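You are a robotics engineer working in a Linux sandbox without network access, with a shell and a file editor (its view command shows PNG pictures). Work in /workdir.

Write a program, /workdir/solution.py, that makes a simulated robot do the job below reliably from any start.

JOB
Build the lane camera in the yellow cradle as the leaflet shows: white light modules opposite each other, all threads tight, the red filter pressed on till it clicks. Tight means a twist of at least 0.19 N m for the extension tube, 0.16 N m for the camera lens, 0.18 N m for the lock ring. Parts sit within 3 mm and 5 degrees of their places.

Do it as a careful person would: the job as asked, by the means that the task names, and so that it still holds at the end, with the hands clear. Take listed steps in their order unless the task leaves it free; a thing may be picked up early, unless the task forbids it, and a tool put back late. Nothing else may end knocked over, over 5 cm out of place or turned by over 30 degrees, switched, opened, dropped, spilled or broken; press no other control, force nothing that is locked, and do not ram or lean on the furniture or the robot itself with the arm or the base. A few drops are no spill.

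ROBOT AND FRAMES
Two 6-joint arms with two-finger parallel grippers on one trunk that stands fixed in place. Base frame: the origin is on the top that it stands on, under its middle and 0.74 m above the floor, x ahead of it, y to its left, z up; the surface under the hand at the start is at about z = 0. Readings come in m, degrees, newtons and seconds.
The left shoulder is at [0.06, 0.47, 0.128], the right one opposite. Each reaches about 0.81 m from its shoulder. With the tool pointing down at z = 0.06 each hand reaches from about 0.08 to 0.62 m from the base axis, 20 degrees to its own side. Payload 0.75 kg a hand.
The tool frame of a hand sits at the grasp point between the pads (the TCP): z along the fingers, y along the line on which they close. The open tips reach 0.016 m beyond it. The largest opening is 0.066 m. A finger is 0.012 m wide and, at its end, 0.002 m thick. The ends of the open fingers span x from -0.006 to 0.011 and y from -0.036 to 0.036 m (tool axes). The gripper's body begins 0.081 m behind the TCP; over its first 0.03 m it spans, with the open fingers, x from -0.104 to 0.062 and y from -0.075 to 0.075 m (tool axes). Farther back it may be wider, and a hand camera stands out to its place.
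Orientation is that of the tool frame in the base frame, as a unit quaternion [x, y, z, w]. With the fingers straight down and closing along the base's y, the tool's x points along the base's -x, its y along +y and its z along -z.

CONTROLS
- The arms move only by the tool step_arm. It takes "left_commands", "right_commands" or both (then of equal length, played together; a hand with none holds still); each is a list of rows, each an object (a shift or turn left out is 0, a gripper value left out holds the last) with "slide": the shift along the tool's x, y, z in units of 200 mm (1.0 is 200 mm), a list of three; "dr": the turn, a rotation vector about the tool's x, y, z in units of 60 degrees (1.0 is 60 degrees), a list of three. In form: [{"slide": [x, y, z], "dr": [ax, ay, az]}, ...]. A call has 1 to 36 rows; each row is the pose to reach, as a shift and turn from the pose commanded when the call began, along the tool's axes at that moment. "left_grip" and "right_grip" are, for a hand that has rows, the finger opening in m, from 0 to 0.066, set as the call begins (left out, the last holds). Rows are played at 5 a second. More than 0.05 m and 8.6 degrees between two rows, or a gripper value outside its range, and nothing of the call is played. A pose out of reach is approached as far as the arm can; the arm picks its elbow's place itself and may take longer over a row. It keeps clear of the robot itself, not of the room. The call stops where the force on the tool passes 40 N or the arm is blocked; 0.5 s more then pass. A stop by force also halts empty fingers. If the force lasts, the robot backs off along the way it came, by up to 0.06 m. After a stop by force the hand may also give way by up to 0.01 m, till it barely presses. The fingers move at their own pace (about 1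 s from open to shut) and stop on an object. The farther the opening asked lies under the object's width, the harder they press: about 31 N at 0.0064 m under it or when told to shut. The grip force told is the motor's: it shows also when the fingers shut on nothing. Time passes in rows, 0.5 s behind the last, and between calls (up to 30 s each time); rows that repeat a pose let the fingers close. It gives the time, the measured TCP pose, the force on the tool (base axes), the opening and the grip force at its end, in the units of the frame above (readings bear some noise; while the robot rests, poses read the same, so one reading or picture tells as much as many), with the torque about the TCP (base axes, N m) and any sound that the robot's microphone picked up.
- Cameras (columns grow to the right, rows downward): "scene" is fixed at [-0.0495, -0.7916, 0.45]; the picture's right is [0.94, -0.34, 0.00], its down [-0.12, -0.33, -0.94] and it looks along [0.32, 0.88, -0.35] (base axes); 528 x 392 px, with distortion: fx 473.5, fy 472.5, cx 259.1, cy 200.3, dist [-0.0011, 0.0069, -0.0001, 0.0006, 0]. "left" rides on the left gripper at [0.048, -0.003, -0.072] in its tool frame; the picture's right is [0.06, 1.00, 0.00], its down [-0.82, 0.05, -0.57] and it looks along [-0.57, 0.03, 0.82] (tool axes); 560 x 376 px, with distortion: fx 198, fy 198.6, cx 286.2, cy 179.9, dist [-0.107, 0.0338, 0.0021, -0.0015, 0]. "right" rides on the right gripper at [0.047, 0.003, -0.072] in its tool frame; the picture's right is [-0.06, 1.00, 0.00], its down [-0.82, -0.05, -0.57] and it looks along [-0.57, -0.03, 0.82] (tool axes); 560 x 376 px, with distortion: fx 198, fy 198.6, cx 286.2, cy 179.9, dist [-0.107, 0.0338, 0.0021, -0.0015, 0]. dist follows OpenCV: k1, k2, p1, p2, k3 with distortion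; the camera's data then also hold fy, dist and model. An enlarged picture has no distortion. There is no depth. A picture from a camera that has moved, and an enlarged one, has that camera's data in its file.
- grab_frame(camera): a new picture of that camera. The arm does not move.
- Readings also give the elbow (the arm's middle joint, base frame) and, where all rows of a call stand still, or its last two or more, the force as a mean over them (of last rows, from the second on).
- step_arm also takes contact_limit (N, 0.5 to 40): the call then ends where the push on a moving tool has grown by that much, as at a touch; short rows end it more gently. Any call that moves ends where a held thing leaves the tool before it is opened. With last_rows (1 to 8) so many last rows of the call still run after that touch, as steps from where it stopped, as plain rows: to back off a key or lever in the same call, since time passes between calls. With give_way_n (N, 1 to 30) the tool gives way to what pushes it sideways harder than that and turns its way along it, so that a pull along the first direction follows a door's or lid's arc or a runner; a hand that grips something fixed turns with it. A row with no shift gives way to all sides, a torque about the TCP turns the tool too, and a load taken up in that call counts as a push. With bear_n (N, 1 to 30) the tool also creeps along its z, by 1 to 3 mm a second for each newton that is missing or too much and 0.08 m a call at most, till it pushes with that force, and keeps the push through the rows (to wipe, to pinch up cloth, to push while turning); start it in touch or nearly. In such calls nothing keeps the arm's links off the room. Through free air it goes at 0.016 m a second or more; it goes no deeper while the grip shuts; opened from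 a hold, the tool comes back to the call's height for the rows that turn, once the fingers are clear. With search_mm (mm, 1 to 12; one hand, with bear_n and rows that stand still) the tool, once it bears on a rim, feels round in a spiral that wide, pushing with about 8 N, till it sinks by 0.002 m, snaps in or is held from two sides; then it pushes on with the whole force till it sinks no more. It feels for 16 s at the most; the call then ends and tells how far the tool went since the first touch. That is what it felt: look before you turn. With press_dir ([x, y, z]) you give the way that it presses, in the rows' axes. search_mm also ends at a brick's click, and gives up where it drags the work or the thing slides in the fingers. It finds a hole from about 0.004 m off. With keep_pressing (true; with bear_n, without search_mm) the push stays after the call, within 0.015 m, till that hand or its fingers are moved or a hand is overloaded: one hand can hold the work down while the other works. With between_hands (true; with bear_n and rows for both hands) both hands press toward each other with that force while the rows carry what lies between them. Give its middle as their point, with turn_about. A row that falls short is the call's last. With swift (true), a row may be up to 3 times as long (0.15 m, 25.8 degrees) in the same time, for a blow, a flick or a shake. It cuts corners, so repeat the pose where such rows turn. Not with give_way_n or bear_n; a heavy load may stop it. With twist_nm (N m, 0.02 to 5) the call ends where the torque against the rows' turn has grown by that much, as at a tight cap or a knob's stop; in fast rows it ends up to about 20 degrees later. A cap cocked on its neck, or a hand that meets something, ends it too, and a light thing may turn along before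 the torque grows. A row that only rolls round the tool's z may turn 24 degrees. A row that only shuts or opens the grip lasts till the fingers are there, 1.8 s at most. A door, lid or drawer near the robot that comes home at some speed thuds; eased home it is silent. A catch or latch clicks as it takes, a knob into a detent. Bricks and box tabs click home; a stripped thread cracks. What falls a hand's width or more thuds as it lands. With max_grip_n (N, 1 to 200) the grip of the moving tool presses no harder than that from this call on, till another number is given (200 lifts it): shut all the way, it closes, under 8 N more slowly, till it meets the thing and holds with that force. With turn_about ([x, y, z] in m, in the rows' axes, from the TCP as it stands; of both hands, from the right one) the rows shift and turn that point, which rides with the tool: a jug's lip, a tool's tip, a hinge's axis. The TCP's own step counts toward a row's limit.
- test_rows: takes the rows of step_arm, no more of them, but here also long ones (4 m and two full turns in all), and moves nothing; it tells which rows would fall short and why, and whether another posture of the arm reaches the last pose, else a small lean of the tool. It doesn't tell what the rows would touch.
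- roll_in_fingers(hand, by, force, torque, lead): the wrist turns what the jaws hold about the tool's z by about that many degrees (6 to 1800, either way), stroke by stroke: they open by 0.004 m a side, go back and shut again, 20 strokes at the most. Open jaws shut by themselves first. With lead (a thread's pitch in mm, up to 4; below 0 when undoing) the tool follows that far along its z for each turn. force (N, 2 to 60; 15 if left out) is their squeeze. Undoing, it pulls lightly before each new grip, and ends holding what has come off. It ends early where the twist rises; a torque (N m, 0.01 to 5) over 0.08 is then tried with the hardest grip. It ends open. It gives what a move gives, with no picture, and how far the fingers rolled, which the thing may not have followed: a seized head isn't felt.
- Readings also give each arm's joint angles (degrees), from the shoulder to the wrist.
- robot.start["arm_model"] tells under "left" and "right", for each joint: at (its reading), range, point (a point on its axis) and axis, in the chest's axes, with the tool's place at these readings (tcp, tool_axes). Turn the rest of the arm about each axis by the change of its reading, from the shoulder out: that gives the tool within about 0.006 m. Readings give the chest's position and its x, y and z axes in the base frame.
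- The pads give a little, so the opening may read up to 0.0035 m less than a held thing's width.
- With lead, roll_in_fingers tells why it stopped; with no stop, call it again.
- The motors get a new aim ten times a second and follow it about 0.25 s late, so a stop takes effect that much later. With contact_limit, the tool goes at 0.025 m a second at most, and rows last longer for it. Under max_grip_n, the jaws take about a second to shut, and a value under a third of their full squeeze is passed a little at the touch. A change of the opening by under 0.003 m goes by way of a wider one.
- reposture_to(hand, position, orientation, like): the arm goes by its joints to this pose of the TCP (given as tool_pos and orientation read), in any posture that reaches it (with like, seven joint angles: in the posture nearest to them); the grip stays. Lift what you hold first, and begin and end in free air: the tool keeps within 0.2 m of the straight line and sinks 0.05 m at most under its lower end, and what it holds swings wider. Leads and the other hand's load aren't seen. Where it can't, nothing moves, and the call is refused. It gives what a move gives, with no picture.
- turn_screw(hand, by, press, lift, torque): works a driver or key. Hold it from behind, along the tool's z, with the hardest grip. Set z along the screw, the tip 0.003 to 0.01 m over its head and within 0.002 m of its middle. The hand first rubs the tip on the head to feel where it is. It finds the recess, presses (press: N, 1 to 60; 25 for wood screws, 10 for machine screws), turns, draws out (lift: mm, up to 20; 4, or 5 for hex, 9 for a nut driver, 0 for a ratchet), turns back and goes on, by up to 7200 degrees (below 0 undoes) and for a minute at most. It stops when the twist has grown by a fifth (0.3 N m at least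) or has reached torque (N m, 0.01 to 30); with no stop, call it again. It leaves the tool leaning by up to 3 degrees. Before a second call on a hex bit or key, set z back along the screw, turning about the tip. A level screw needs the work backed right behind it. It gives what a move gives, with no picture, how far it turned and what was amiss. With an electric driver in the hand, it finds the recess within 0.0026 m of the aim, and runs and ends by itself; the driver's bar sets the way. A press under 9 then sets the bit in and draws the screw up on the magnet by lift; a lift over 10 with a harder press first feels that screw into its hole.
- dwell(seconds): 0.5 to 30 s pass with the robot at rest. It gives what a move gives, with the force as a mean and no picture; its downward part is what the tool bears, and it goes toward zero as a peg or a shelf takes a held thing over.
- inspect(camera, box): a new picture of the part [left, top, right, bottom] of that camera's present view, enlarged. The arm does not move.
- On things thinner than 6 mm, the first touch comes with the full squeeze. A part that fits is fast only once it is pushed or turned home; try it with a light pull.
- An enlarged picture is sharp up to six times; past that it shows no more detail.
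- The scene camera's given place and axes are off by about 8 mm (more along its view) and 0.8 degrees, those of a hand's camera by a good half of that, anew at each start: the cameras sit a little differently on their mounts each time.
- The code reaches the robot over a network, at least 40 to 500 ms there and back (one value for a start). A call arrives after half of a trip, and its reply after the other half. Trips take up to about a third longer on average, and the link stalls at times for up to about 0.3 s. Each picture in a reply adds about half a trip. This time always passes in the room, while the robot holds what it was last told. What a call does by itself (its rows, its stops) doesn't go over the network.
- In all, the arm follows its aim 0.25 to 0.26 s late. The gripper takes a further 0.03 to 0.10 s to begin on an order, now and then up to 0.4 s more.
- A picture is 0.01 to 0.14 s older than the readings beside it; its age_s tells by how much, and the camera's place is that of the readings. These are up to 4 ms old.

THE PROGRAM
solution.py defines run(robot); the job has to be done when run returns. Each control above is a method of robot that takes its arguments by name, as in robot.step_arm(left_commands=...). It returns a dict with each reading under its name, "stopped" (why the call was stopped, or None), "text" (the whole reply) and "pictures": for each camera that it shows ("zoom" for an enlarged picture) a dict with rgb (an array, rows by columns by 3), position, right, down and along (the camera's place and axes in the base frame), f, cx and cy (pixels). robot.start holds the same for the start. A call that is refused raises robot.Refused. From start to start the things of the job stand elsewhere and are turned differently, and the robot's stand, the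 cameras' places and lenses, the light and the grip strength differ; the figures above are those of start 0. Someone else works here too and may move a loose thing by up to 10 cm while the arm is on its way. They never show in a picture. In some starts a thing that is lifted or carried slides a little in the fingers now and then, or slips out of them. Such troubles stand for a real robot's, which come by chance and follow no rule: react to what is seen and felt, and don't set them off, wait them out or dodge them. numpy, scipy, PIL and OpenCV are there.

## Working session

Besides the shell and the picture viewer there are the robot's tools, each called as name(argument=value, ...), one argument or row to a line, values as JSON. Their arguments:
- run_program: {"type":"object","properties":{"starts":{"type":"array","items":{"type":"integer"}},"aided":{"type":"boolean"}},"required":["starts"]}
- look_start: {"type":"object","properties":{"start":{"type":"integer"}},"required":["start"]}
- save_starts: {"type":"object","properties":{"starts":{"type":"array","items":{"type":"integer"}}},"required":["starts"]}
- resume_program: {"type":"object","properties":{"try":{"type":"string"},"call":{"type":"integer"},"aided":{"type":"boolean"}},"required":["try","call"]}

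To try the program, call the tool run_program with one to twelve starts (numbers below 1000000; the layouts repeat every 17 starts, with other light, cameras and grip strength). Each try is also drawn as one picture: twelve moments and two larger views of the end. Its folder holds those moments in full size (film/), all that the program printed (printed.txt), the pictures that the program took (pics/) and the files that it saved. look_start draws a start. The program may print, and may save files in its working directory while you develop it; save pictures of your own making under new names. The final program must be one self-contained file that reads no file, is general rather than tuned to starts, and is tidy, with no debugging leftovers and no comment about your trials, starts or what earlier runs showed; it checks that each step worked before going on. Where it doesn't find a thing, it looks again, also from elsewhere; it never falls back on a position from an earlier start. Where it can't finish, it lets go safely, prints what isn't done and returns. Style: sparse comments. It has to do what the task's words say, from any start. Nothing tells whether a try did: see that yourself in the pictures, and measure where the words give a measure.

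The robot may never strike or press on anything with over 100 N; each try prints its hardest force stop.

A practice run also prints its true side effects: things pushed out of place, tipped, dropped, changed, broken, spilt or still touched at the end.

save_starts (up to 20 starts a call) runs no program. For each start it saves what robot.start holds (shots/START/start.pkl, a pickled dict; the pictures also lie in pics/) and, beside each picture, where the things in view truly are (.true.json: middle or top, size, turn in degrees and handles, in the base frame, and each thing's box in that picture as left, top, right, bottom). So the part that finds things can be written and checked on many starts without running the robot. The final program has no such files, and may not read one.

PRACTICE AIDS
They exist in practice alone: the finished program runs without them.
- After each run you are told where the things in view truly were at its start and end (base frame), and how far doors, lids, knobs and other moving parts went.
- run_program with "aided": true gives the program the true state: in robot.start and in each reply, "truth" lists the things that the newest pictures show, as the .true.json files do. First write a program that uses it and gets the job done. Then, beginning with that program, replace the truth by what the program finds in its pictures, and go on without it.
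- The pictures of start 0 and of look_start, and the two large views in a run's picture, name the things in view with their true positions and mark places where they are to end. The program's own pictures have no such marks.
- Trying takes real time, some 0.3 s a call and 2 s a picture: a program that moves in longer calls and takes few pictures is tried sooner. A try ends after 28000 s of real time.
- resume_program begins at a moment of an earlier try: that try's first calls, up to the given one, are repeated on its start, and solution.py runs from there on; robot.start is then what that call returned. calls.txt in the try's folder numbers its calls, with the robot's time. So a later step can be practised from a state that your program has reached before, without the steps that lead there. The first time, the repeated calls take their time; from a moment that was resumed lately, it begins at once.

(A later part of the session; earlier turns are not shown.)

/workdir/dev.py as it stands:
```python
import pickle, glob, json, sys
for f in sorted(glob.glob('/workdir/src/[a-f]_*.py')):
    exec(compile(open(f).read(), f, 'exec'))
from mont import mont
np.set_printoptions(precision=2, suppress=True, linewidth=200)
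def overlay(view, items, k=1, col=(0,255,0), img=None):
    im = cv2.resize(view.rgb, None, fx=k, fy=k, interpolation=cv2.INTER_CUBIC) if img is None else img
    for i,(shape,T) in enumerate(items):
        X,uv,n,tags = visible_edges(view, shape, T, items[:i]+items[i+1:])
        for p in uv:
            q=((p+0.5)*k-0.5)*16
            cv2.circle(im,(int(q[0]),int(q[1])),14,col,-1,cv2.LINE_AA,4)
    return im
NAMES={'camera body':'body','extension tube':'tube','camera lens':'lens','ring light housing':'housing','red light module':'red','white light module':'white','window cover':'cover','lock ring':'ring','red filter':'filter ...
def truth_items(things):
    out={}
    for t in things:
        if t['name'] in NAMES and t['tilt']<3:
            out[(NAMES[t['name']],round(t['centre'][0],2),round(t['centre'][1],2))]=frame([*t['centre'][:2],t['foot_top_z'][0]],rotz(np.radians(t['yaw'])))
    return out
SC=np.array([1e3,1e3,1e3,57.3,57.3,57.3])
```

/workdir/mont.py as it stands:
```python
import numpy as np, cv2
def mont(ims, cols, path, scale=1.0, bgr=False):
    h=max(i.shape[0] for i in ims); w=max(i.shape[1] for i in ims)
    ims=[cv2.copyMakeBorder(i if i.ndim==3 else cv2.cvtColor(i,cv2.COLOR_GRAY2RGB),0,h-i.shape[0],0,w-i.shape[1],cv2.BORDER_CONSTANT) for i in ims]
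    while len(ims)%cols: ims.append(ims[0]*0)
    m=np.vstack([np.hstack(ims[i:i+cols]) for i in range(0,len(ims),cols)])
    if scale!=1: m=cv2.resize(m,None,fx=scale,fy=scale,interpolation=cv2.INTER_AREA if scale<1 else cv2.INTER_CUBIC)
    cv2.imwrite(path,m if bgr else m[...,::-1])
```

run_program(
  starts=[8,7,5],
  aided=true,
)

```text
start 8: the program crashed; ended at 1209 s after 544 calls; force stops 1, the hardest at 43 N; side effects: none; picture: runs/013_start8/film.png
truly, at the start (base frame, m): camera body middle [0.437, 0.057, 0.026], turned 21.0 degrees; ring light housing middle [0.153, 0.167, 0.014], turned 54.0 degrees; white light module middle [0.133, -0.164, 0.011], turned 176.0 degrees; red light module middle [0.377, -0.29, 0.011], turned -80.0 degrees; red light module middle [0.233, 0.019, 0.011], turned 161.0 degrees; white light module middle [0.19, 0.06, 0.011], turned 8.0 degrees; red light module middle [0.176, -0.27, 0.011], turned 163.0 degrees; red light module middle [0.096, -0.084, 0.011], turned -24.0 degrees; window cover middle [0.328, -0.075, 0.008], turned -94.0 degrees; extension tube middle [0.439, 0.239, 0.012], turned 130.0 degrees; camera lens middle [0.229, 0.409, 0.044], turned -148.0 degrees; lock ring middle [0.302, 0.211, 0.007], turned -74.0 degrees; red filter middle [0.301, 0.391, 0.009], turned 95.0 degrees; module holder middle [0.3, -0.21, 0.005], turned -90.0 degrees; optics holder middle [0.32, 0.33, 0.005], turned -90.0 degrees; leaflet middle [0.589, 0.08, 0.133], turned -90.0 degrees
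truly, at the end (base frame, m): camera body middle [0.31, 0.08, 0.034], turned 90.0 degrees; ring light housing middle [0.31, 0.081, 0.118], turned 77.0 degrees; white light module middle [0.481, 0.12, 0.011], turned 104.0 degrees; red light module middle [0.273, 0.066, 0.124], turned 13.0 degrees; red light module middle [0.233, 0.019, 0.011], turned 161.0 degrees; white light module middle [0.281, 0.104, 0.124], turned 162.0 degrees; red light module middle [0.348, 0.095, 0.124], turned -83.0 degrees; red light module middle [0.098, -0.083, 0.011], turned -24.0 degrees; window cover middle [0.31, 0.08, 0.144], turned -53.0 degrees; extension tube middle [0.31, 0.08, 0.067], turned -138.0 degrees; camera lens middle [0.31, 0.08, 0.117], turned 177.0 degrees; lock ring middle [0.327, 0.095, 0.159], turned -38.0 degrees; red filter middle [0.301, 0.391, 0.009], turned 95.0 degrees; steel nest pin middle [0.246, -0.386, 0.041], turned -90.0 degrees; steel nest pin middle [0.3, -0.44, 0.041], turned -90.0 degrees; steel nest pin middle [0.3, -0.386, 0.041], turned -90.0 degrees
pped: the jaws are shut, and hold nothing
  TRUE [('ring', [0.327, 0.095, 0.159], [0.136, 0.181], -38.0, 39)]
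  roll0.25: t=1193.2 F=[-0.5, 1.2, 1.6] tq=[0.01, -0.06, -0.01] w=0.0 g=6.8  stops so far: 1, the hardest at 43 N|fingers rolled: 0.0|strokes: 0|stopped: the jaws are shut, and hold nothing
  TRUE [('ring', [0.327, 0.095, 0.159], [0.136, 0.181], -38.0, 39)]
  roll0.3: t=1195.7 F=[0.1, 1.1, 1.1] tq=[0.0, -0.01, -0.06] w=0.0 g=7.5  stops so far: 1, the hardest at 43 N|fingers rolled: 0.0|strokes: 0|stopped: the jaws are shut, and hold nothing
  TRUE [('ring', [0.327, 0.095, 0.159], [0.136, 0.181], -38.0, 39)]
  roll0.4: t=1198.3 F=[0.5, 0.1, 1.6] tq=[0.03, -0.03, 0.02] w=0.0 g=7.2  stops so far: 1, the hardest at 43 N|fingers rolled: 0.0|strokes: 0|stopped: the jaws are shut, and hold nothing
  TRUE [('ring', [0.327, 0.095, 0.159], [0.136, 0.181], -38.0, 39)]
  roll0.55: t=1200.9 F=[0.6, 0.6, 1.6] tq=[0.0, 0.02, 0.01] w=0.0 g=7.1  stops so far: 1, the hardest at 43 N|fingers rolled: 0.0|strokes: 0|stopped: the jaws are shut, and hold nothing
  TRUE [('ring', [0.327, 0.095, 0.158], [0.136, 0.181], -38.0, 39)]
  roll0.7: t=1203.4 F=[0.1, 0.1, 1.9] tq=[-0.01, -0.05, -0.02] w=0.0 g=6.5  stops so far: 1, the hardest at 43 N|fingers rolled: 0.0|strokes: 0|stopped: the jaws are shut, and hold nothing
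  TRUE [('ring', [0.327, 0.095, 0.158], [0.136, 0.181], -38.0, 39)]
  roll0.9: t=1206.0 F=[0.7, 1.4, 2.3] tq=[0.02, 0.0, 0.0] w=0.0 g=6.7  stops so far: 1, the hardest at 43 N|fingers rolled: 0.0|strokes: 0|stopped: the jaws are shut, and hold nothing
  TRUE [('ring', [0.327, 0.095, 0.158], [0.136, 0.181], -38.0, 39)]
 look 158 ring_fix l ring 0.24 [0.6  1.78 1.46]
  rel [0. 0. 0. 0. 0. 0.]
  TRUE [('ring', [0.327, 0.095, 0.159], [0.136, 0.181], -38.0, 39)]
Traceback (most recent call last):
  File "solution.py", line 1225, in run
    for k in('body','tube','lens','housing','white','white','red','red','red','red','cover','ring','filter'): j.step(k)
                                                                                                              ~~~~~~^^^
  File "solution.py", line 1093, in step
    raise Impossible(f'no hand reaches the place of the {PARTS[kind].name}')
<run_path>.Impossible: no hand reaches the place of the red filter

start 7: the program ran to its end; ended at 1126 s after 547 calls; force stops 0; side effects: light module on the floor; picture: runs/013_start7/film.png
truly, at the start (base frame, m): camera body middle [0.277, 0.133, 0.026], turned 127.0 degrees; ring light housing middle [0.196, -0.164, 0.014], turned 6.0 degrees; red light module middle [0.466, -0.166, 0.011], turned 103.0 degrees; red light module middle [0.086, -0.341, 0.011], turned 108.0 degrees; red light module middle [0.075, -0.29, 0.011], turned -32.0 degrees; red light module middle [0.167, -0.315, 0.011], turned 158.0 degrees; window cover middle [0.356, -0.154, 0.008], turned 51.0 degrees; extension tube middle [0.382, 0.127, 0.012], turned 62.0 degrees; camera lens middle [0.357, 0.321, 0.044], turned 142.0 degrees; lock ring middle [0.122, -0.045,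 0.007], turned -68.0 degrees; red filter middle [0.395, -0.015, 0.009], turned 76.0 degrees; optics holder middle [0.32, 0.23, 0.005], turned -90.0 degrees; module holder middle [0.3, -0.31, 0.005], turned -90.0 degrees; leaflet middle [0.596, -0.015, 0.133], turned -89.0 degrees; brass datum pin middle [0.354, -0.486, 0.041], turned -90.0 degrees; steel nest pin middle [0.3, -0.486, 0.041], turned -90.0 degrees
truly, at the end (base frame, m): camera body middle [0.31, -0.02, 0.034], turned 90.0 degrees; ring light housing middle [0.311, -0.015, 0.092], turned 15.0 degrees; white light module middle [-0.416, 0.121, -0.73], turned -179.0 degrees; red light module middle [0.281, 0.01, 0.095], turned -139.0 degrees; red light module middle [0.347, -0.001, 0.095], turned 24.0 degrees; white light module middle [0.318, 0.024, 0.093], turned -175.0 degrees; red light module middle [0.275, -0.027, 0.099], turned -115.0 degrees; red light module middle [0.341, -0.039, 0.1], turned -144.0 degrees; window cover middle [0.292, -0.125, 0.017], turned -148.0 degrees; extension tube middle [0.31, -0.02, 0.067], turned 47.0 degrees; camera lens middle [0.328, 0.356, 0.02], turned 7.0 degrees; lock ring middle [0.311, -0.106, 0.007], turned -126.0 degrees; red filter middle [0.311, -0.013, 0.108], turned 2.0 degrees; steel nest pin middle [0.246, -0.486, 0.041], turned -90.0 degrees; steel nest pin middle [0.3, -0.486, 0.041], turned -90.0 degrees; brass datum pin middle [0.354, -0.486, 0.041], turned -90.0 degrees
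  -0.16] [0.01 0.   1.  ]
PICK filter [ 401.43 -178.63   -0.16] right [45.  0.] 0.1
 look 152 filter_pick r filter 0.89 [-0.1   0.08  0.  ]
 look 153 filter_pick r filter 0.89 [-0.38  0.07 -0.74]
 look 154 filter_pick r filter 0.88 [-0.1   0.02 -0.48]
 look 155 filter_pick r filter 0.85 [-0.07 -0.47 -0.56]
  picked: t=1082.5 F=[1.0, 1.0, -2.1] tq=[0.04, -0.05, -0.03] w=0.0303 g=33.1  
  local [ 3.41 -0.03 21.31] [-0.01  0.   -1.  ]
INSERT 60.0 None
 look 156 filter_in r housing 0.33; cover 0.33; cradle 0.86; red 0.33; red 0.36; ring 0.37; filter 0.79
 look 157 filter_in r filter 0.87 [ 0.02 -0.01 -0.02]; lens 0.21 [ 0.05 -0.19 -0.11]; red 0.38; white 0.37
 look 158 filter_in r filter 0.88 [ 0.01 -0.01 -0.04]; lens 0.25 [-0.22 -0.64 -0.48]; red 0.43; ring 0.46; white 0.37
 look 159 filter_in r filter 0.87 [ 0.01 -0.01 -0.02]; lens 0.19 [-0.1  -0.34 -0.25]; ring 0.43
 look 160 filter_in r filter 0.88 [-0.   -0.   -0.03]; lens 0.00 [ 0.27 -0.17 -0.73]; white 0.35
  in: t=1102.1 F=[3.3, 4.9, 1.4] tq=[-0.07, 0.04, 0.0] w=0.0303 g=33.1 [  0.43   0.49  -6.92  -0.02   0.3  -89.22] 
  TRUE [('filter', [0.312, -0.022, 0.156], [0.147, 0.165], 2.0, 0)]
  press4: t=1105.8 F=[4.1, 4.7, 0.7] tq=[-0.08, 0.07, 0.01] w=0.0303 g=33.0 [ -1.05   0.15 -28.5    0.09   0.3  -89.  ] 
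  TRUE [('filter', [0.311, -0.022, 0.134], [0.125, 0.143], 2.0, 0)]
  press8: t=1108.2 F=[2.8, 4.3, 2.6] tq=[-0.12, 0.11, 0.05] w=0.0303 g=32.8 [ -2.66  -0.56 -52.8    0.24   0.39 -88.73] 
  TRUE [('filter', [0.309, -0.022, 0.11], [0.101, 0.118], 2.0, 1)]
  press12: t=1110.6 F=[0.6, -0.4, 11.6] tq=[-0.28, 0.15, -0.04] w=0.0303 g=33.1 [ -2.38   0.27 -53.13   2.06   0.82 -88.62] 
  TRUE [('filter', [0.309, -0.022, 0.11], [0.101, 0.118], 3.0, 0)]
  press16: t=1113.0 F=[0.3, -2.2, 16.6] tq=[-0.33, 0.11, -0.02] w=0.0303 g=33.7 [ -2.16   0.56 -53.06   2.74   0.91 -88.67] 
  TRUE [('filter', [0.31, -0.022, 0.11], [0.101, 0.118], 3.0, 0)]
  press20: t=1115.4 F=[-1.6, -4.0, 21.1] tq=[-0.37, 0.07, -0.03] w=0.0303 g=33.6 [ -2.27   0.88 -53.29   3.45   1.11 -88.62] 
  TRUE [('filter', [0.31, -0.022, 0.11], [0.101, 0.118], 3.0, 0)]
  press25: t=1117.8 F=[-2.6, -5.9, 27.2] tq=[-0.5, 0.04, -0.07] w=0.0303 g=32.6 [ -1.45   1.86 -53.29   4.1    1.07 -88.59] 
  TRUE [('filter', [0.311, -0.021, 0.11], [0.101, 0.118], 3.0, 0)]
 look 161 filter_fix r filter 0.00 [-0.66 -0.45 -0.63]; cover 0.51; ring 0.38
  rel [ -1.91   3.03 -53.43   4.09   0.93 -88.56]
  TRUE [('filter', [0.311, -0.018, 0.109], [0.092, 0.126], 3.0, 27)]

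start 5: the program ran to its end; ended at 1207 s after 576 calls; force stops 0; side effects: light lock is still touched; picture: runs/013_start5/film.png
truly, at the start (base frame, m): camera body middle [0.385, 0.183, 0.026], turned 22.0 degrees; ring light housing middle [0.142, -0.053, 0.014], turned -91.0 degrees; white light module middle [0.034, -0.109, 0.011], turned 146.0 degrees; red light module middle [0.368, -0.243, 0.011], turned -78.0 degrees; red light module middle [0.109, -0.284, 0.011], turned 135.0 degrees; white light module middle [0.335, 0.098, 0.011], turned 40.0 degrees; red light module middle [0.415, -0.273, 0.011], turned 38.0 degrees; red light module middle [0.261, -0.372, 0.011], turned -171.0 degrees; window cover middle [0.339, -0.101, 0.008], turned -86.0 degrees; extension tube middle [0.252, 0.384, 0.012], turned 104.0 degrees; camera lens middle [0.268, 0.154, 0.044], turned -151.0 degrees; lock ring middle [0.096, 0.115, 0.007], turned -22.0 degrees; red filter middle [0.348, 0.013, 0.009], turned 51.0 degrees; leaflet middle [0.539, 0.03, 0.133], turned -90.0 degrees; module holder middle [0.25, -0.26, 0.005], turned -90.0 degrees; optics holder middle [0.27, 0.28, 0.005], turned -90.0 degrees
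truly, at the end (base frame, m): camera body middle [0.402, 0.092, 0.026], turned 17.0 degrees; ring light housing middle [0.258, 0.032, 0.042], turned -76.0 degrees; white light module middle [0.171, -0.021, 0.01], turned -87.0 degrees; red light module middle [0.22, 0.04, 0.048], turned -3.0 degrees; red light module middle [0.195, -0.022, 0.011], turned 180.0 degrees; white light module middle [0.152, 0.034, 0.011], turned 90.0 degrees; red light module middle [0.43, -0.075, 0.01], turned -72.0 degrees; red light module middle [0.158, 0.155, 0.011], turned -83.0 degrees; window cover middle [0.262, 0.039, 0.065], turned -151.0 degrees; extension tube middle [0.261, 0.032, 0.02], turned -81.0 degrees; camera lens middle [0.405, 0.01, 0.019], turned -44.0 degrees; lock ring middle [0.235, -0.408, 0.236], turned 77.0 degrees; red filter middle [0.425, -0.019, 0.009], turned -131.0 degrees; steel nest pin middle [0.25, -0.436, 0.041], turned -90.0 degrees; steel nest pin middle [0.196, -0.436, 0.041], turned -90.0 degrees; brass datum pin middle [0.304, -0.436, 0.041], turned -90.0 degrees
.37]
  rel [0. 0. 0. 0. 0. 0.]
  TRUE [('ring', [0.267, 0.032, 0.079], [0.07, 0.088], -149.0, 5)]
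PICK filter [349.36  12.9   -0.15] right [135.  30.] 1.71
 look 145 filter_pick r filter 0.24 [0.51 0.37 0.79]
 look 146 filter_pick r filter 0.25 [0.52 1.03 0.68]
 look 147 filter_pick r filter 0.25 [0.69 0.48 0.76]
 look 148 filter_pick r filter 0.08 [ 0. -0.  0.]
  picked: t=1092.8 F=[0.9, 0.8, -2.3] tq=[0.08, -0.05, -0.06] w=0.0 g=18.2  
  local [11.3  -0.01 23.91] [-0.5   0.   -0.87]
DOWN [ 340. -135.    0.] 45.0 [0. 0. 1.]
 look 149 filter_down r cradle 0.73; body 0.37; tube 0.45
 look 150 filter_down r filter 0.00 [0. 0. 0.]
 look 151 filter_down r filter 0.00 [0.2  0.12 0.15]
  at [ 338.92 -136.97   -7.74] [0. 0. 1.]
PICK filter [ 338.92 -136.97   -7.74] right [60.  0.] 0.32
 look 152 filter_pick r filter 0.00 [ 0.46  0.29 -0.06]
 look 153 filter_pick r filter 0.00 [ 0.38  0.82 -0.61]
 look 154 filter_pick r filter 0.01 [ 0.41  0.12 -0.12]
 look 155 filter_pick r filter 0.00 [-0. -0. -0.]
  picked: t=1134.5 F=[-0.2, 0.3, -1.3] tq=[0.06, -0.09, -0.03] w=0.0 g=17.3  
  local [ 3.02 -0.   23.7 ] [-0.  0. -1.]
INSERT 135.0 None
 look 156 filter_in r red 0.32
 look 157 filter_in r filter 0.24 [ 0. -0.  0.]; lens 0.20 [-0.32  0.33 -0.54]
 look 158 filter_in r filter 0.33 [ 0. -0.  0.]; lens 0.00 [0.63 0.1  0.5 ]
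 look 159 filter_in r filter 0.30 [ 0. -0.  0.]; lens 0.44 [0.22 0.29 0.58]
 look 160 filter_in r filter 0.25 [0. 0. 0.]; lens 0.00 [ 0.3   0.95 -0.35]
  in: t=1168.7 F=[3.2, 6.5, 1.5] tq=[-0.06, 0.05, 0.02] w=0.0 g=16.8 [  1.65   1.15  -5.8    0.22  -0.25 -53.41] 
  TRUE []
  press4: t=1173.9 F=[2.5, 8.0, 0.7] tq=[-0.08, 0.07, -0.01] w=0.0 g=17.4 [  1.27   2.25 -30.24   0.28  -0.16 -53.35] 
  TRUE []
  press8: t=1177.1 F=[1.9, 6.2, 0.2] tq=[-0.07, 0.04, -0.01] w=0.0 g=16.8 [  1.45   2.46 -55.74   0.28  -0.17 -53.2 ] 
  TRUE []
  press12: t=1180.3 F=[3.4, 4.4, 6.2] tq=[-0.08, 0.09, -0.02] w=0.0 g=17.3 [  5.77   4.37 -79.77   1.71  -0.35 -53.4 ] 
  TRUE []
  press16: t=1183.4 F=[0.8, 0.3, 13.9] tq=[-0.02, 0.11, 0.02] w=0.0 g=17.0 [  8.12   8.05 -83.77   3.59  -0.04 -53.33] 
  TRUE []
  press20: t=1186.6 F=[0.4, -2.9, 19.5] tq=[-0.29, 0.09, 0.03] w=0.0 g=17.7 [  8.3    9.45 -89.66   4.08  -0.14 -53.34] 
  TRUE []
  press25: t=1189.8 F=[0.2, -2.0, 26.2] tq=[-0.44, 0.1, -0.08] w=0.0 g=16.9 [  9.21  11.87 -89.87   4.91  -0.11 -53.31] 
  TRUE []
 look 161 filter_fix r filter 0.00 [0.31 0.1  0.22]
  rel [  9.21  11.87 -89.87   4.91  -0.11 -53.31]
  TRUE []
```

```bash
cd /workdir; f() { grep -v "^ look\|cal\|fingers \[" runs/013_start$1/printed.txt | sed -e 's/tq=\[[^]]*\]//; s/stopped in row/row/; s/the force on the tool changed by as much as was asked.*/CONTACT/; s/the twist at the wrist rose to the torque asked for/TWIST/g; s/  */ /g' | cut -c1-170; }; f 8 | sed -n '3,200p' | grep -v "local\|PICK tube\|PICK body" | head -88
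```

```text
 picked: t=110.1 F=[-0.3, 2.0, -3.2] w=0.0434 g=20.9 
INSERT 270.0 None
 in: t=130.9 F=[-0.4, -0.2, 1.5] w=0.0434 g=21.6 [ 0.13 -1.18 -1.35 -0.13 0.48 89.84] row 11 (left hand): CONTACT
 TRUE [('body', [0.31, 0.08, 0.034], [0.008, 0.06], 90.0, 0)]
 rel [ 0.2 -0.7 -1.98 0.32 -0.02 89.83]
 TRUE [('body', [0.31, 0.08, 0.034], [0.008, 0.06], 90.0, 0)]
 picked: t=155.0 F=[0.3, -1.1, -2.1] w=0.0325 g=20.9 
INSERT 300.0 None
 in: t=176.5 F=[-1.5, 1.5, -1.5] w=0.0325 g=21.0 [ -1.09 0.52 4.66 0.52 -0.32 129.71] row 4 (left hand): CONTACT
 TRUE [('tube', [0.309, 0.081, 0.069], [0.058, 0.081], -140.0, 0)]
 roll: t=244.6 F=[-0.4, 1.8, -0.7] w=0.0505 g=0.0 [ -1.55 0.49 24.05 153.38 93.59 0.75] fingers rolled: 1050.0|strokes: 7
 TRUE [('tube', [0.31, 0.08, 0.067], [0.055, 0.078], -105.0, 0)]
 roll: t=266.9 F=[0.6, -0.8, 0.8] w=0.0506 g=0.1 [ -2.29 -0.53 23.25 -62.86 168.44 -0.68] fingers rolled: 18.0|strokes: 2|stopped: TWIST
 TRUE [('tube', [0.31, 0.08, 0.067], [0.055, 0.078], -126.0, 0)]
 roll0.2: t=280.0 F=[0.2, -1.4, -0.1] w=0.0503 g=0.1 fingers rolled: 0.0|strokes: 2|stopped: TWIST
 TRUE [('tube', [0.31, 0.08, 0.067], [0.055, 0.078], -128.0, 0)]
 roll0.27: t=293.7 F=[-0.8, 1.1, -0.4] w=0.051 g=0.0 fingers rolled: 11.0|strokes: 2|stopped: TWIST
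 TRUE [('tube', [0.31, 0.08, 0.067], [0.055, 0.078], -133.0, 0)]
 rel [-0.04 -0.28 0.94 0.44 0.19 0. ]
 TRUE [('tube', [0.31, 0.08, 0.067], [0.055, 0.078], -133.0, 0)]
PICK lens [229.32 412.54 0.01] left [330. 0.] 0.11
 picked: t=313.3 F=[1.1, -0.1, -4.0] w=0.0411 g=20.8 
INSERT 300.0 None
 in: t=330.8 F=[-0.3, 0.4, 0.3] w=0.0411 g=21.1 [ 0.57 -0.05 4.6 0.15 0.12 92.04] row 4 (left hand): CONTACT
 TRUE [('lens', [0.311, 0.08, 0.12], [0.076, 0.164], -178.0, 1)]
 roll: t=399.8 F=[-1.1, 1.9, -1.0] w=0.0632 g=0.1 [ -1.34 -1.13 29.11 -152.43 -92.52 0.65] fingers rolled: 1050.0|strokes: 7
 TRUE [('lens', [0.31, 0.08, 0.117], [0.073, 0.161], -147.0, 0)]
 roll: t=422.0 F=[2.2, -2.0, -0.5] w=0.0629 g=0.1 [ -0.64 -1.61 30.19 72.03 -164.31 -2.52] fingers rolled: 8.0|strokes: 2|stopped: TWIST
 TRUE [('lens', [0.31, 0.08, 0.117], [0.073, 0.161], -166.0, 0)]
 roll0.2: t=435.3 F=[-1.2, 0.0, 0.0] w=0.0621 g=0.1 fingers rolled: 4.0|strokes: 2|stopped: TWIST
 TRUE [('lens', [0.31, 0.08, 0.117], [0.073, 0.161], -176.0, 0)]
 roll0.27: t=448.7 F=[1.4, -1.7, 1.1] w=0.0623 g=0.0 fingers rolled: 4.0|strokes: 2|stopped: TWIST
 TRUE [('lens', [0.31, 0.08, 0.117], [0.073, 0.161], 177.0, 0)]
 rel [-0.35 -0.86 1.14 -0.4 -0.11 -0. ]
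 TRUE [('lens', [0.31, 0.08, 0.117], [0.073, 0.161], 177.0, 0)]
PICK housing [152.99 167.05 -0.26] left [285. 0.] 0.04
 picked: t=471.1 F=[0.4, -0.5, -4.8] w=0.0451 g=20.3 
INSERT 300.0 None
 in: t=494.5 F=[-2.3, 2.8, -4.1] w=0.0444 g=19.1 [ 1.33 1.31 57.86 -1.16 -0.89 -20.88] row 7 (left hand): CONTACT
 TRUE [('housing', [0.312, 0.08, 0.175], [0.156, 0.193], 74.0, 4)]
 rel [ 1.49 1.12 57.36 -1.14 -0.77 -20.88]
 TRUE [('housing', [0.31, 0.08, 0.118], [0.104, 0.132], 76.0, 0)]
PICK white [188.74 59.08 0.25] left [225. 0.] 0.45
 TRAVEL (np.float64(0.0024268024367813494), None)
 picked: t=522.1 F=[0.0, -0.5, -2.1] w=0.0187 g=21.5 
INSERT 309.0 1
 TRAVEL (np.float64(0.012650537723628247), None)
 in: t=544.3 F=[1.8, -3.4, 0.1] w=0.0187 g=21.2 [-0.08 1.23 -5.09 -0.09 0.2 22.84] 
 TRUE [('white', [0.287, 0.112, 0.169], [0.158, 0.181], 92.0, 1)]
 rel [-0.08 1.23 -5.09 -0.09 0.2 22.84]
 TRUE [('white', [0.281, 0.104, 0.124], [0.107, 0.141], 158.0, 52)]
PICK white [ 132.51 -164.48 -0.28] right [75. 0.] 0.04
 picked: t=576.0 F=[-0.3, -0.3, -1.5] w=0.0189 g=20.7 
DOWN [130. 105. 0.] 30.0 [0. 0. 1.]
 at [131.34 104.28 2.21] [-0.01 -0.01 1. ]
PICK white [131.34 104.28 2.21] left [285. 0.] 0.05
 picked: t=615.4 F=[-0.3, -0.8, -1.8] w=0.0186 g=20.7 
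INSERT 309.0 4
 in: t=638.5 F=[3.9, -6.5, 2.3] w=0.0186 g=20.4 [ 0.45 0.81 -6.92 0.33 0.01 86.41] 
 TRUE [('white', [0.336, 0.052, 0.171], [0.16, 0.183], 156.0, 0), ('white', [0.281, 0.104, 0.124], [0.107, 0.141], 158.0, 52)]
 rel [ 0.46 0.74 -7.05 0.35 0.02 86.41]
 TRUE [('white', [0.281, 0.104, 0.124], [0.107, 0.141], 158.0, 52)]
PICK red [ 94.7 -84.58 0.28] left [285. 0.] 0.39
 picked: t=667.0 F=[1.2, -5.6, -0.1] w=0.0 g=14.2 
INSERT 249.0 0
 in: t=689.7 F=[2.4, -4.6, 0.5] w=0.0 g=14.7 [ 2.04 1.06 -6.19 0.11 -0.41 -128.88] 
 TRUE []
 rel [ 2.04 1.06 -6.19 0.11 -0.41 -128.88]
 TRUE []
PICK red [232.24 18.76 1.06] left [225. 0.] 1.8
 picked: t=715.6 F=[0.8, -0.1, -1.9] w=0.0 g=16.3 stops so far: 1, the hardest at 43 N
INSERT 249.0 3
 TRAVEL (np.float64(0.01516089187766615), None)
 in: t=736.8 F=[3.5, -6.5, 1.6] w=0.0 g=16.6 [ 2.16 0.54 -6.59 0.35 -0.25 117.11] stops so far: 1, the hardest at 43 N
 TRUE []
 rel [ 2.15 0.51 -6.71 0.36 -0.27 117.1 ]
 TRUE []
PICK red [ 377.56 -291.78 0.2 ] right [30. 0.] 0.09
 picked: t=773.5 F=[1.0, 0.4, -3.0] w=0.019 g=20.5 stops so far: 1, the hardest at 43 N
DOWN [160. -30. 0.] 75.0 [0. 0. 1.]
 at [160.06 -30.53 0.35] [-0. -0.01 1. ]
PICK red [160.06 -30.53 0.35] left [285. 0.] 0.06
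 picked: t=819.1 F=[0.0, -0.9, -3.1] w=0.0183 g=21.4 stops so far: 1, the hardest at 43 N
INSERT 369.0 2
 in: t=847.3 F=[2.1, -4.0, 0.8] w=0.0183 g=20.6 [ -0.79 0.49 -6.18 0. -0.35 -19.9 ] stops so far: 1, the hardest at 43 N
 TRUE [('red', [0.273, 0.076, 0.17], [0.158, 0.181], 49.0, 1)]
 rel [ -0.79 0.49 -6.18 0. -0.35 -19.9 ]
 TRUE [('red', [0.273, 0.066, 0.124], [0.107, 0.141], 12.0, 34)]
```

```bash
cd /workdir && cat > show.sh <<'EOF'
sed -e 's/tq=\[[^]]*\]//; s/stopped in row/row/; s/the force on the tool changed by as much as was asked[^|]*/CONTACT/; s/the twist at the wrist rose to the torque asked for/TWIST/g; s/  */ /g' $1/printed.txt
EOF
sh show.sh runs/013_start8 | grep -A7 "look.*housing_in" | head -8 | cut -c1-150; echo ==7; sh show.sh runs/013_start7 | sed -n '/^PICK tube/,/^PICK housing/p' | cut -c1-150 | grep -v "tube_pick"; echo ==5;  sh show.sh runs/013_start5 | sed -n '/^PICK body/,/^PICK tube/p' | cut -c1-150;  sh show.sh runs/013_start5 | sed -n '/^PICK lens/,/roll:/p' | cut -c1-150
```

```text
 look 45 housing_in l housing 0.73; lens 0.76; white 0.92; white 0.49; red 0.58; ring 0.88
 look 46 housing_in l housing 0.82 [ 0.06 0. -0.01]; lens 0.92 [ 0.11 -0.38 0.49]; white 0.83; white 0.60
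 look 47 housing_in l housing 0.82 [0.03 0. 0.02]; lens 0.96 [-2.34 -0.27 0.92]; white 0.64
 look 48 housing_in l housing 0.83 [ 0.02 -0. 0.01]; lens 0.90 [-1.57 0.01 0.55]; white 0.71
 look 49 housing_in l housing 0.38 [-0. 0. -0.]; lens 0.88 [-1.44 0.12 0.33]; white 0.69
 in: t=494.5 F=[-2.3, 2.8, -4.1] w=0.0444 g=19.1 [ 1.33 1.31 57.86 -1.16 -0.89 -20.88] row 7 (left hand): CONTACT
 TRUE [('housing', [0.312, 0.08, 0.175], [0.156, 0.193], 74.0, 4)]
 look 50 housing_fix l housing 0.17 [-1.07 0.19 0.23]; cover 0.73; lens 0.97; red 0.80; white 0.68
==7
PICK tube [383.56 129.02 -0.13] left [315. 0.] 0.08
 picked: t=154.5 F=[1.4, -0.4, -2.3] w=0.0325 g=32.8 
 local [-0.09 0.21 21.84] [-0.01 -0. -1. ]
INSERT 300.0 None
 look 25 tube_in l housing 0.87; cover 0.62; cradle 0.83; body 0.74; red 0.56; tube 0.68; ring 0.81; white 0.70; filter 0.62
 look 26 tube_in l tube 0.80 [-0.03 -0. -0.04]; body 0.78 [-0.05 -0.15 -0.21]; cover 0.57; cradle 0.86; filter 0.80
 look 27 tube_in l tube 0.83 [-0.01 0. -0.03]; body 0.73 [-1.67 1.29 -0.66]; cover 0.84; cradle 0.92
 look 28 tube_in l tube 0.83 [-0.01 0. -0.02]; body 0.68 [-1.18 0.74 0.24]; cover 0.93; cradle 0.91
 look 29 tube_in l tube 0.84 [ 0. -0.01 0.01]; body 0.70 [-1.11 0.57 -0.01]; cover 0.93; cradle 0.92
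 in: t=175.6 F=[0.0, 0.5, 1.7] w=0.0323 g=33.1 [ 0.11 -0.27 4.2 -0.5 -0.13 -43.32] row 5 (left hand): CONTACT
 TRUE [('tube', [0.311, -0.02, 0.069], [0.058, 0.081], 45.0, 0)]
 roll: t=257.2 F=[2.3, -2.9, 0.3] w=0.0655 g=0.2 [ -3.69 -0.06 29.21 168.1 61.09 0.38] fingers rolled: 701.0|strokes: 7
 TRUE [('tube', [0.31, -0.019, 0.067], [0.056, 0.079], 52.0, 0)]
 roll: t=347.6 F=[2.0, -1.7, -0.3] w=0.066 g=0.0 [ -1.06 -1.12 29.3 142.9 -108.3 1.55] fingers rolled: 348.0|strokes: 7|stopped: TWIST
 TRUE [('tube', [0.31, -0.02, 0.067], [0.055, 0.078], 57.0, 0)]
 roll0.15: t=362.3 F=[1.5, -2.9, 0.9] w=0.0509 g=0.1 fingers rolled: 0.0|strokes: 2|stopped: TWIST
 TRUE [('tube', [0.31, -0.02, 0.067], [0.055, 0.078], 56.0, 0)]
 roll0.2: t=376.0 F=[2.4, -2.7, 0.8] w=0.0512 g=0.1 fingers rolled: 5.0|strokes: 2|stopped: TWIST
 TRUE [('tube', [0.31, -0.02, 0.067], [0.055, 0.078], 56.0, 0)]
 roll0.25: t=390.7 F=[0.9, -1.1, -0.1] w=0.0511 g=0.0 fingers rolled: 11.0|strokes: 2|stopped: TWIST
 TRUE [('tube', [0.31, -0.02, 0.067], [0.055, 0.078], 56.0, 0)]
 roll0.3: t=432.9 F=[-0.9, 1.6, -1.9] w=0.066 g=0.1 fingers rolled: 169.0|strokes: 3|stopped: it turns too hard, or the strokes slip, at about 0.28 N 
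 TRUE [('tube', [0.31, -0.02, 0.067], [0.055, 0.078], 47.0, 0)]
 roll0.4: t=438.2 F=[-0.3, 2.9, -0.2] w=0.0 g=1.6 fingers rolled: 0.0|strokes: 0|stopped: the jaws are shut, and hold nothing
 TRUE [('tube', [0.31, -0.019, 0.067], [0.055, 0.078], 47.0, 0)]
 roll0.55: t=440.5 F=[-1.5, 1.4, -1.2] w=0.0 g=2.2 fingers rolled: 0.0|strokes: 0|stopped: the jaws are shut, and hold nothing
 TRUE [('tube', [0.31, -0.02, 0.067], [0.055, 0.078], 47.0, 0)]
 roll0.7: t=442.8 F=[-1.2, 1.2, 0.0] w=0.0 g=2.1 fingers rolled: 0.0|strokes: 0|stopped: the jaws are shut, and hold nothing
 TRUE [('tube', [0.31, -0.02, 0.067], [0.055, 0.078], 47.0, 0)]
 roll0.9: t=445.1 F=[-0.7, 1.1, -0.2] w=0.0 g=2.0 fingers rolled: 0.0|strokes: 0|stopped: the jaws are shut, and hold nothing
 TRUE [('tube', [0.31, -0.02, 0.067], [0.055, 0.078], 47.0, 0)]
 look 30 tube_fix l tube 0.00 [0.44 1.27 1.2 ]; body 0.86
 rel [-0. -0. 0. -0. 0. -0.]
 TRUE [('tube', [0.31, -0.02, 0.067], [0.055, 0.078], 47.0, 0)]
PICK lens [357.81 324.45 0.34] left [330. 0.] 0.07
 look 31 lens_pick l lens 0.85 [-4.07 1.14 1.23]
 look 32 lens_pick l lens 0.85 [-0.6 0.27 -0.03]
 look 33 lens_pick l lens 0.77 [-1.03 0.38 -0.37]
 look 34 lens_pick l lens 0.70 [ 0.08 0.32 -0.13]
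 picked: t=467.0 F=[1.2, -0.6, -3.6] w=0.0408 g=33.1 
 local [-0.86 -0.1 24.63] [ 0. 0.01 -1. ]
INSERT 300.0 None
 TRAVEL (0.0, 'row 10 (left hand): the held thing left the tool; the commanded pose is now the measured one')
 look 35 lens_in l cradle 0.60; body 0.61; tube 0.60
 look 36 lens_in l lens 0.06 [ 0. 0. -0.]; tube 0.68 [0.68 0.51 0.65]; housing 0.62; cradle 0.56; body 0.68
 look 37 lens_in l lens 0.21 [-0. -0. -0.]; tube 0.00 [-0.47 -0.88 -0.93]; housing 0.61; cradle 0.93; body 0.80; filter 0.73
 look 38 lens_in l lens 0.23 [ 0. 0. -0.]; tube 0.00 [-1.17 0.76 -0.06]; housing 0.56; cradle 0.91; body 0.67; red 0.37; filter 0.70
 look 39 lens_in l lens 0.20 [ 0. 0. -0.]; tube 0.00 [-1.24 0.3 0.41]; housing 0.50; cradle 0.93; body 0.64; red 0.49; filter 0.79
 in: t=487.6 F=[-0.2, -1.0, 6.0] w=0.0 g=26.0 [ 1.13 1.37 -8.31 0.44 0.22 21.76] 
 TRUE []
 roll: t=490.6 F=[-1.8, 2.8, -0.3] w=0.0 g=26.0 [ -0.32 1.36 16.39 -47.01 173.56 1.12] fingers rolled: 0.0|strokes: 0|stopped: the jaws are shut, and 
 TRUE []
 roll: t=492.9 F=[-1.6, 3.5, 0.8] w=0.0 g=26.1 [ -0.32 1.36 16.39 -47.01 173.56 1.12] fingers rolled: 0.0|strokes: 0|stopped: the jaws are shut, and h
 TRUE []
 roll: t=495.2 F=[-1.4, 2.6, 1.7] w=0.0 g=26.1 [ -0.22 1.36 16.29 -47.01 173.56 1.12] fingers rolled: 0.0|strokes: 0|stopped: the jaws are shut, and h
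 TRUE []
 roll: t=497.6 F=[-1.8, 2.8, 2.2] w=0.0 g=25.3 [ -0.22 1.26 16.29 -47.01 173.56 1.12] fingers rolled: 0.0|strokes: 0|stopped: the jaws are shut, and h
 TRUE []
 roll: t=499.9 F=[-1.6, 1.6, 1.7] w=0.0 g=26.4 [ -0.22 1.26 16.29 -47.01 173.56 1.12] fingers rolled: 0.0|strokes: 0|stopped: the jaws are shut, and h
 TRUE []
 roll0.2: t=502.2 F=[-1.6, 1.0, 1.7] w=0.0 g=25.4 fingers rolled: 0.0|strokes: 0|stopped: the jaws are shut, and hold nothing
 TRUE []
 roll0.27: t=504.5 F=[-1.1, 2.4, 3.2] w=0.0 g=25.6 fingers rolled: 0.0|strokes: 0|stopped: the jaws are shut, and hold nothing
 TRUE []
 look 40 lens_fix l lens 0.33 [-0.6 0.69 0.23]; cradle 0.94; body 0.80; filter 0.84
 rel [ 0.01 -0. 0. -0.01 -0.02 -0. ]
 TRUE []
PICK housing [ 195.27 -165.13 -0.31] right [60. 0.] 0.03
==5
PICK body [386.74 184.8 0. ] left [202.92 0. ] 0.7
 look 11 body_pick l body 0.00 [-2.54 0.59 0.26]
 look 12 body_pick l body 0.00 [-2.3 0.9 -0.07]
 look 13 body_pick l body 0.00 [-2.59 0.65 0.73]
 look 14 body_pick l body 0.00 [ 0. 0. -0.]
 picked: t=121.3 F=[0.4, 0.3, -2.0] w=0.0 g=18.2 
 local [ 2.66 -0.04 42.83] [-0. 0. -1.]
INSERT 270.0 None
 look 15 body_in l housing 0.75; cradle 0.88; body 0.33; white 0.60; white 0.74; filter 0.78
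 look 16 body_in l body 0.36 [ 0. -0. -0.]; cradle 0.86 [ 0.18 0.42 -0.27]; housing 0.69; white 0.82; filter 0.88
 look 17 body_in l body 0.37 [ 0. 0. -0.]; cradle 0.84 [-2.35 0.32 -0.71]; housing 0.59; white 0.81; filter 0.89
 look 18 body_in l body 0.47 [ 0. -0. -0.]; cradle 0.85 [-1.83 -0.19 -0.58]; housing 0.57; white 0.83; filter 0.89
 look 19 body_in l body 0.27 [ 0. 0. -0.]; cradle 0.84 [-2.02 -0.15 -0.87]; housing 0.48; white 0.97; filter 0.88
 in: t=149.8 F=[0.2, -0.1, 2.2] w=0.0 g=17.5 [ 2.6 0.55 -6.48 0.12 0.04 90.54] 
 TRUE []
 look 20 body_fix l body 0.31 [-1.9 -0.8 -0.46]; cradle 0.80
 rel [ 2.58 0.55 -6.51 0.12 0.05 90.55]
 TRUE []
PICK tube [251.83 387.94 0.11] left [330. 0.] 0.08
PICK lens [268.01 155.55 -0.28] left [300. 0.] 0.07
 look 31 lens_pick l lens 0.86 [-1.64 1.33 0.14]; cradle 0.90
 look 32 lens_pick l lens 0.86 [-1.14 -0.44 -0.3 ]; cradle 0.89; white 0.57
 look 33 lens_pick l lens 0.78 [-1.72 -0.52 -0.3 ]; cover 0.44
 look 34 lens_pick l lens 0.75 [-0.15 0.16 -0.01]
 picked: t=279.2 F=[-0.5, -1.9, -2.9] w=0.0413 g=22.8 
 local [-0.25 -0.1 24.84] [ 0.01 -0. -1. ]
INSERT 300.0 None
 look 35 lens_in l housing 0.86; lens 0.71; cradle 0.85; body 0.67; white 0.68; white 0.74; tube 0.38
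 look 36 lens_in l lens 0.77 [-0. 0.01 0.02]; tube 0.47 [0.16 0.25 0.22]; housing 0.82; cradle 0.87; body 0.59; white 0.80
 look 37 lens_in l lens 0.75 [ 0. -0.01 -0.01]; tube 0.00 [-1.4 -0.14 -0.44]; housing 0.76; cradle 0.89; body 0.49; white 0.82
 look 38 lens_in l lens 0.75 [ 0.01 -0.01 -0.01]; tube 0.00 [-1.42 0.46 -0.75]; housing 0.75; cradle 0.88; body 0.48; white 0.84
 look 39 lens_in l lens 0.73 [ 0. 0. -0.]; tube 0.00 [-1.33 -0.22 -0.66]; housing 0.77; cradle 0.87; body 0.46; white 0.85
 in: t=306.7 F=[0.4, -0.6, -0.5] w=0.0413 g=23.2 [ 3.81 1.5 -7.56 -0.03 -0.11 118.75] 
 TRUE [('lens', [0.263, 0.035, 0.096], [0.052, 0.141], -151.0, 1)]
 roll: t=332.3 F=[-1.4, -0.3, 1.0] w=0.0 g=15.9 [ 2.95 0.62 15.19 75.85 -163.15 -1.85] fingers rolled: 160.0|strokes: 2|stopped: the grip shut on noth
```

```bash
cd /workdir && grep "roll0.3" runs/013_start7/printed.txt | head -1; grep -n "roll_in" runs/013_start7/calls.txt | head -3; python3 -c "
from dev import *
g=lambda r,n: cv2.imread(glob.glob(f'runs/{r}/v{n:03d}*')[0])[...,::-1]
mont([g('013_start7',29),g('013_start7',30),g('013_start8',49),g('013_start8',50),g('013_start7',35),g('013_start5',11)],3,'tmp/m.png',0.8)"
```

```text
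  roll0.3: t=432.9 F=[-0.9, 1.6, -1.9] tq=[-0.06, -0.01, 0.02] w=0.066 g=0.1  fingers rolled: 169.0|strokes: 3|stopped: it turns too hard, or the strokes slip, at about 0.28 N m
100:100 257.2 s roll_in_fingers
102:102 347.6 s roll_in_fingers
104:104 362.3 s roll_in_fingers
```

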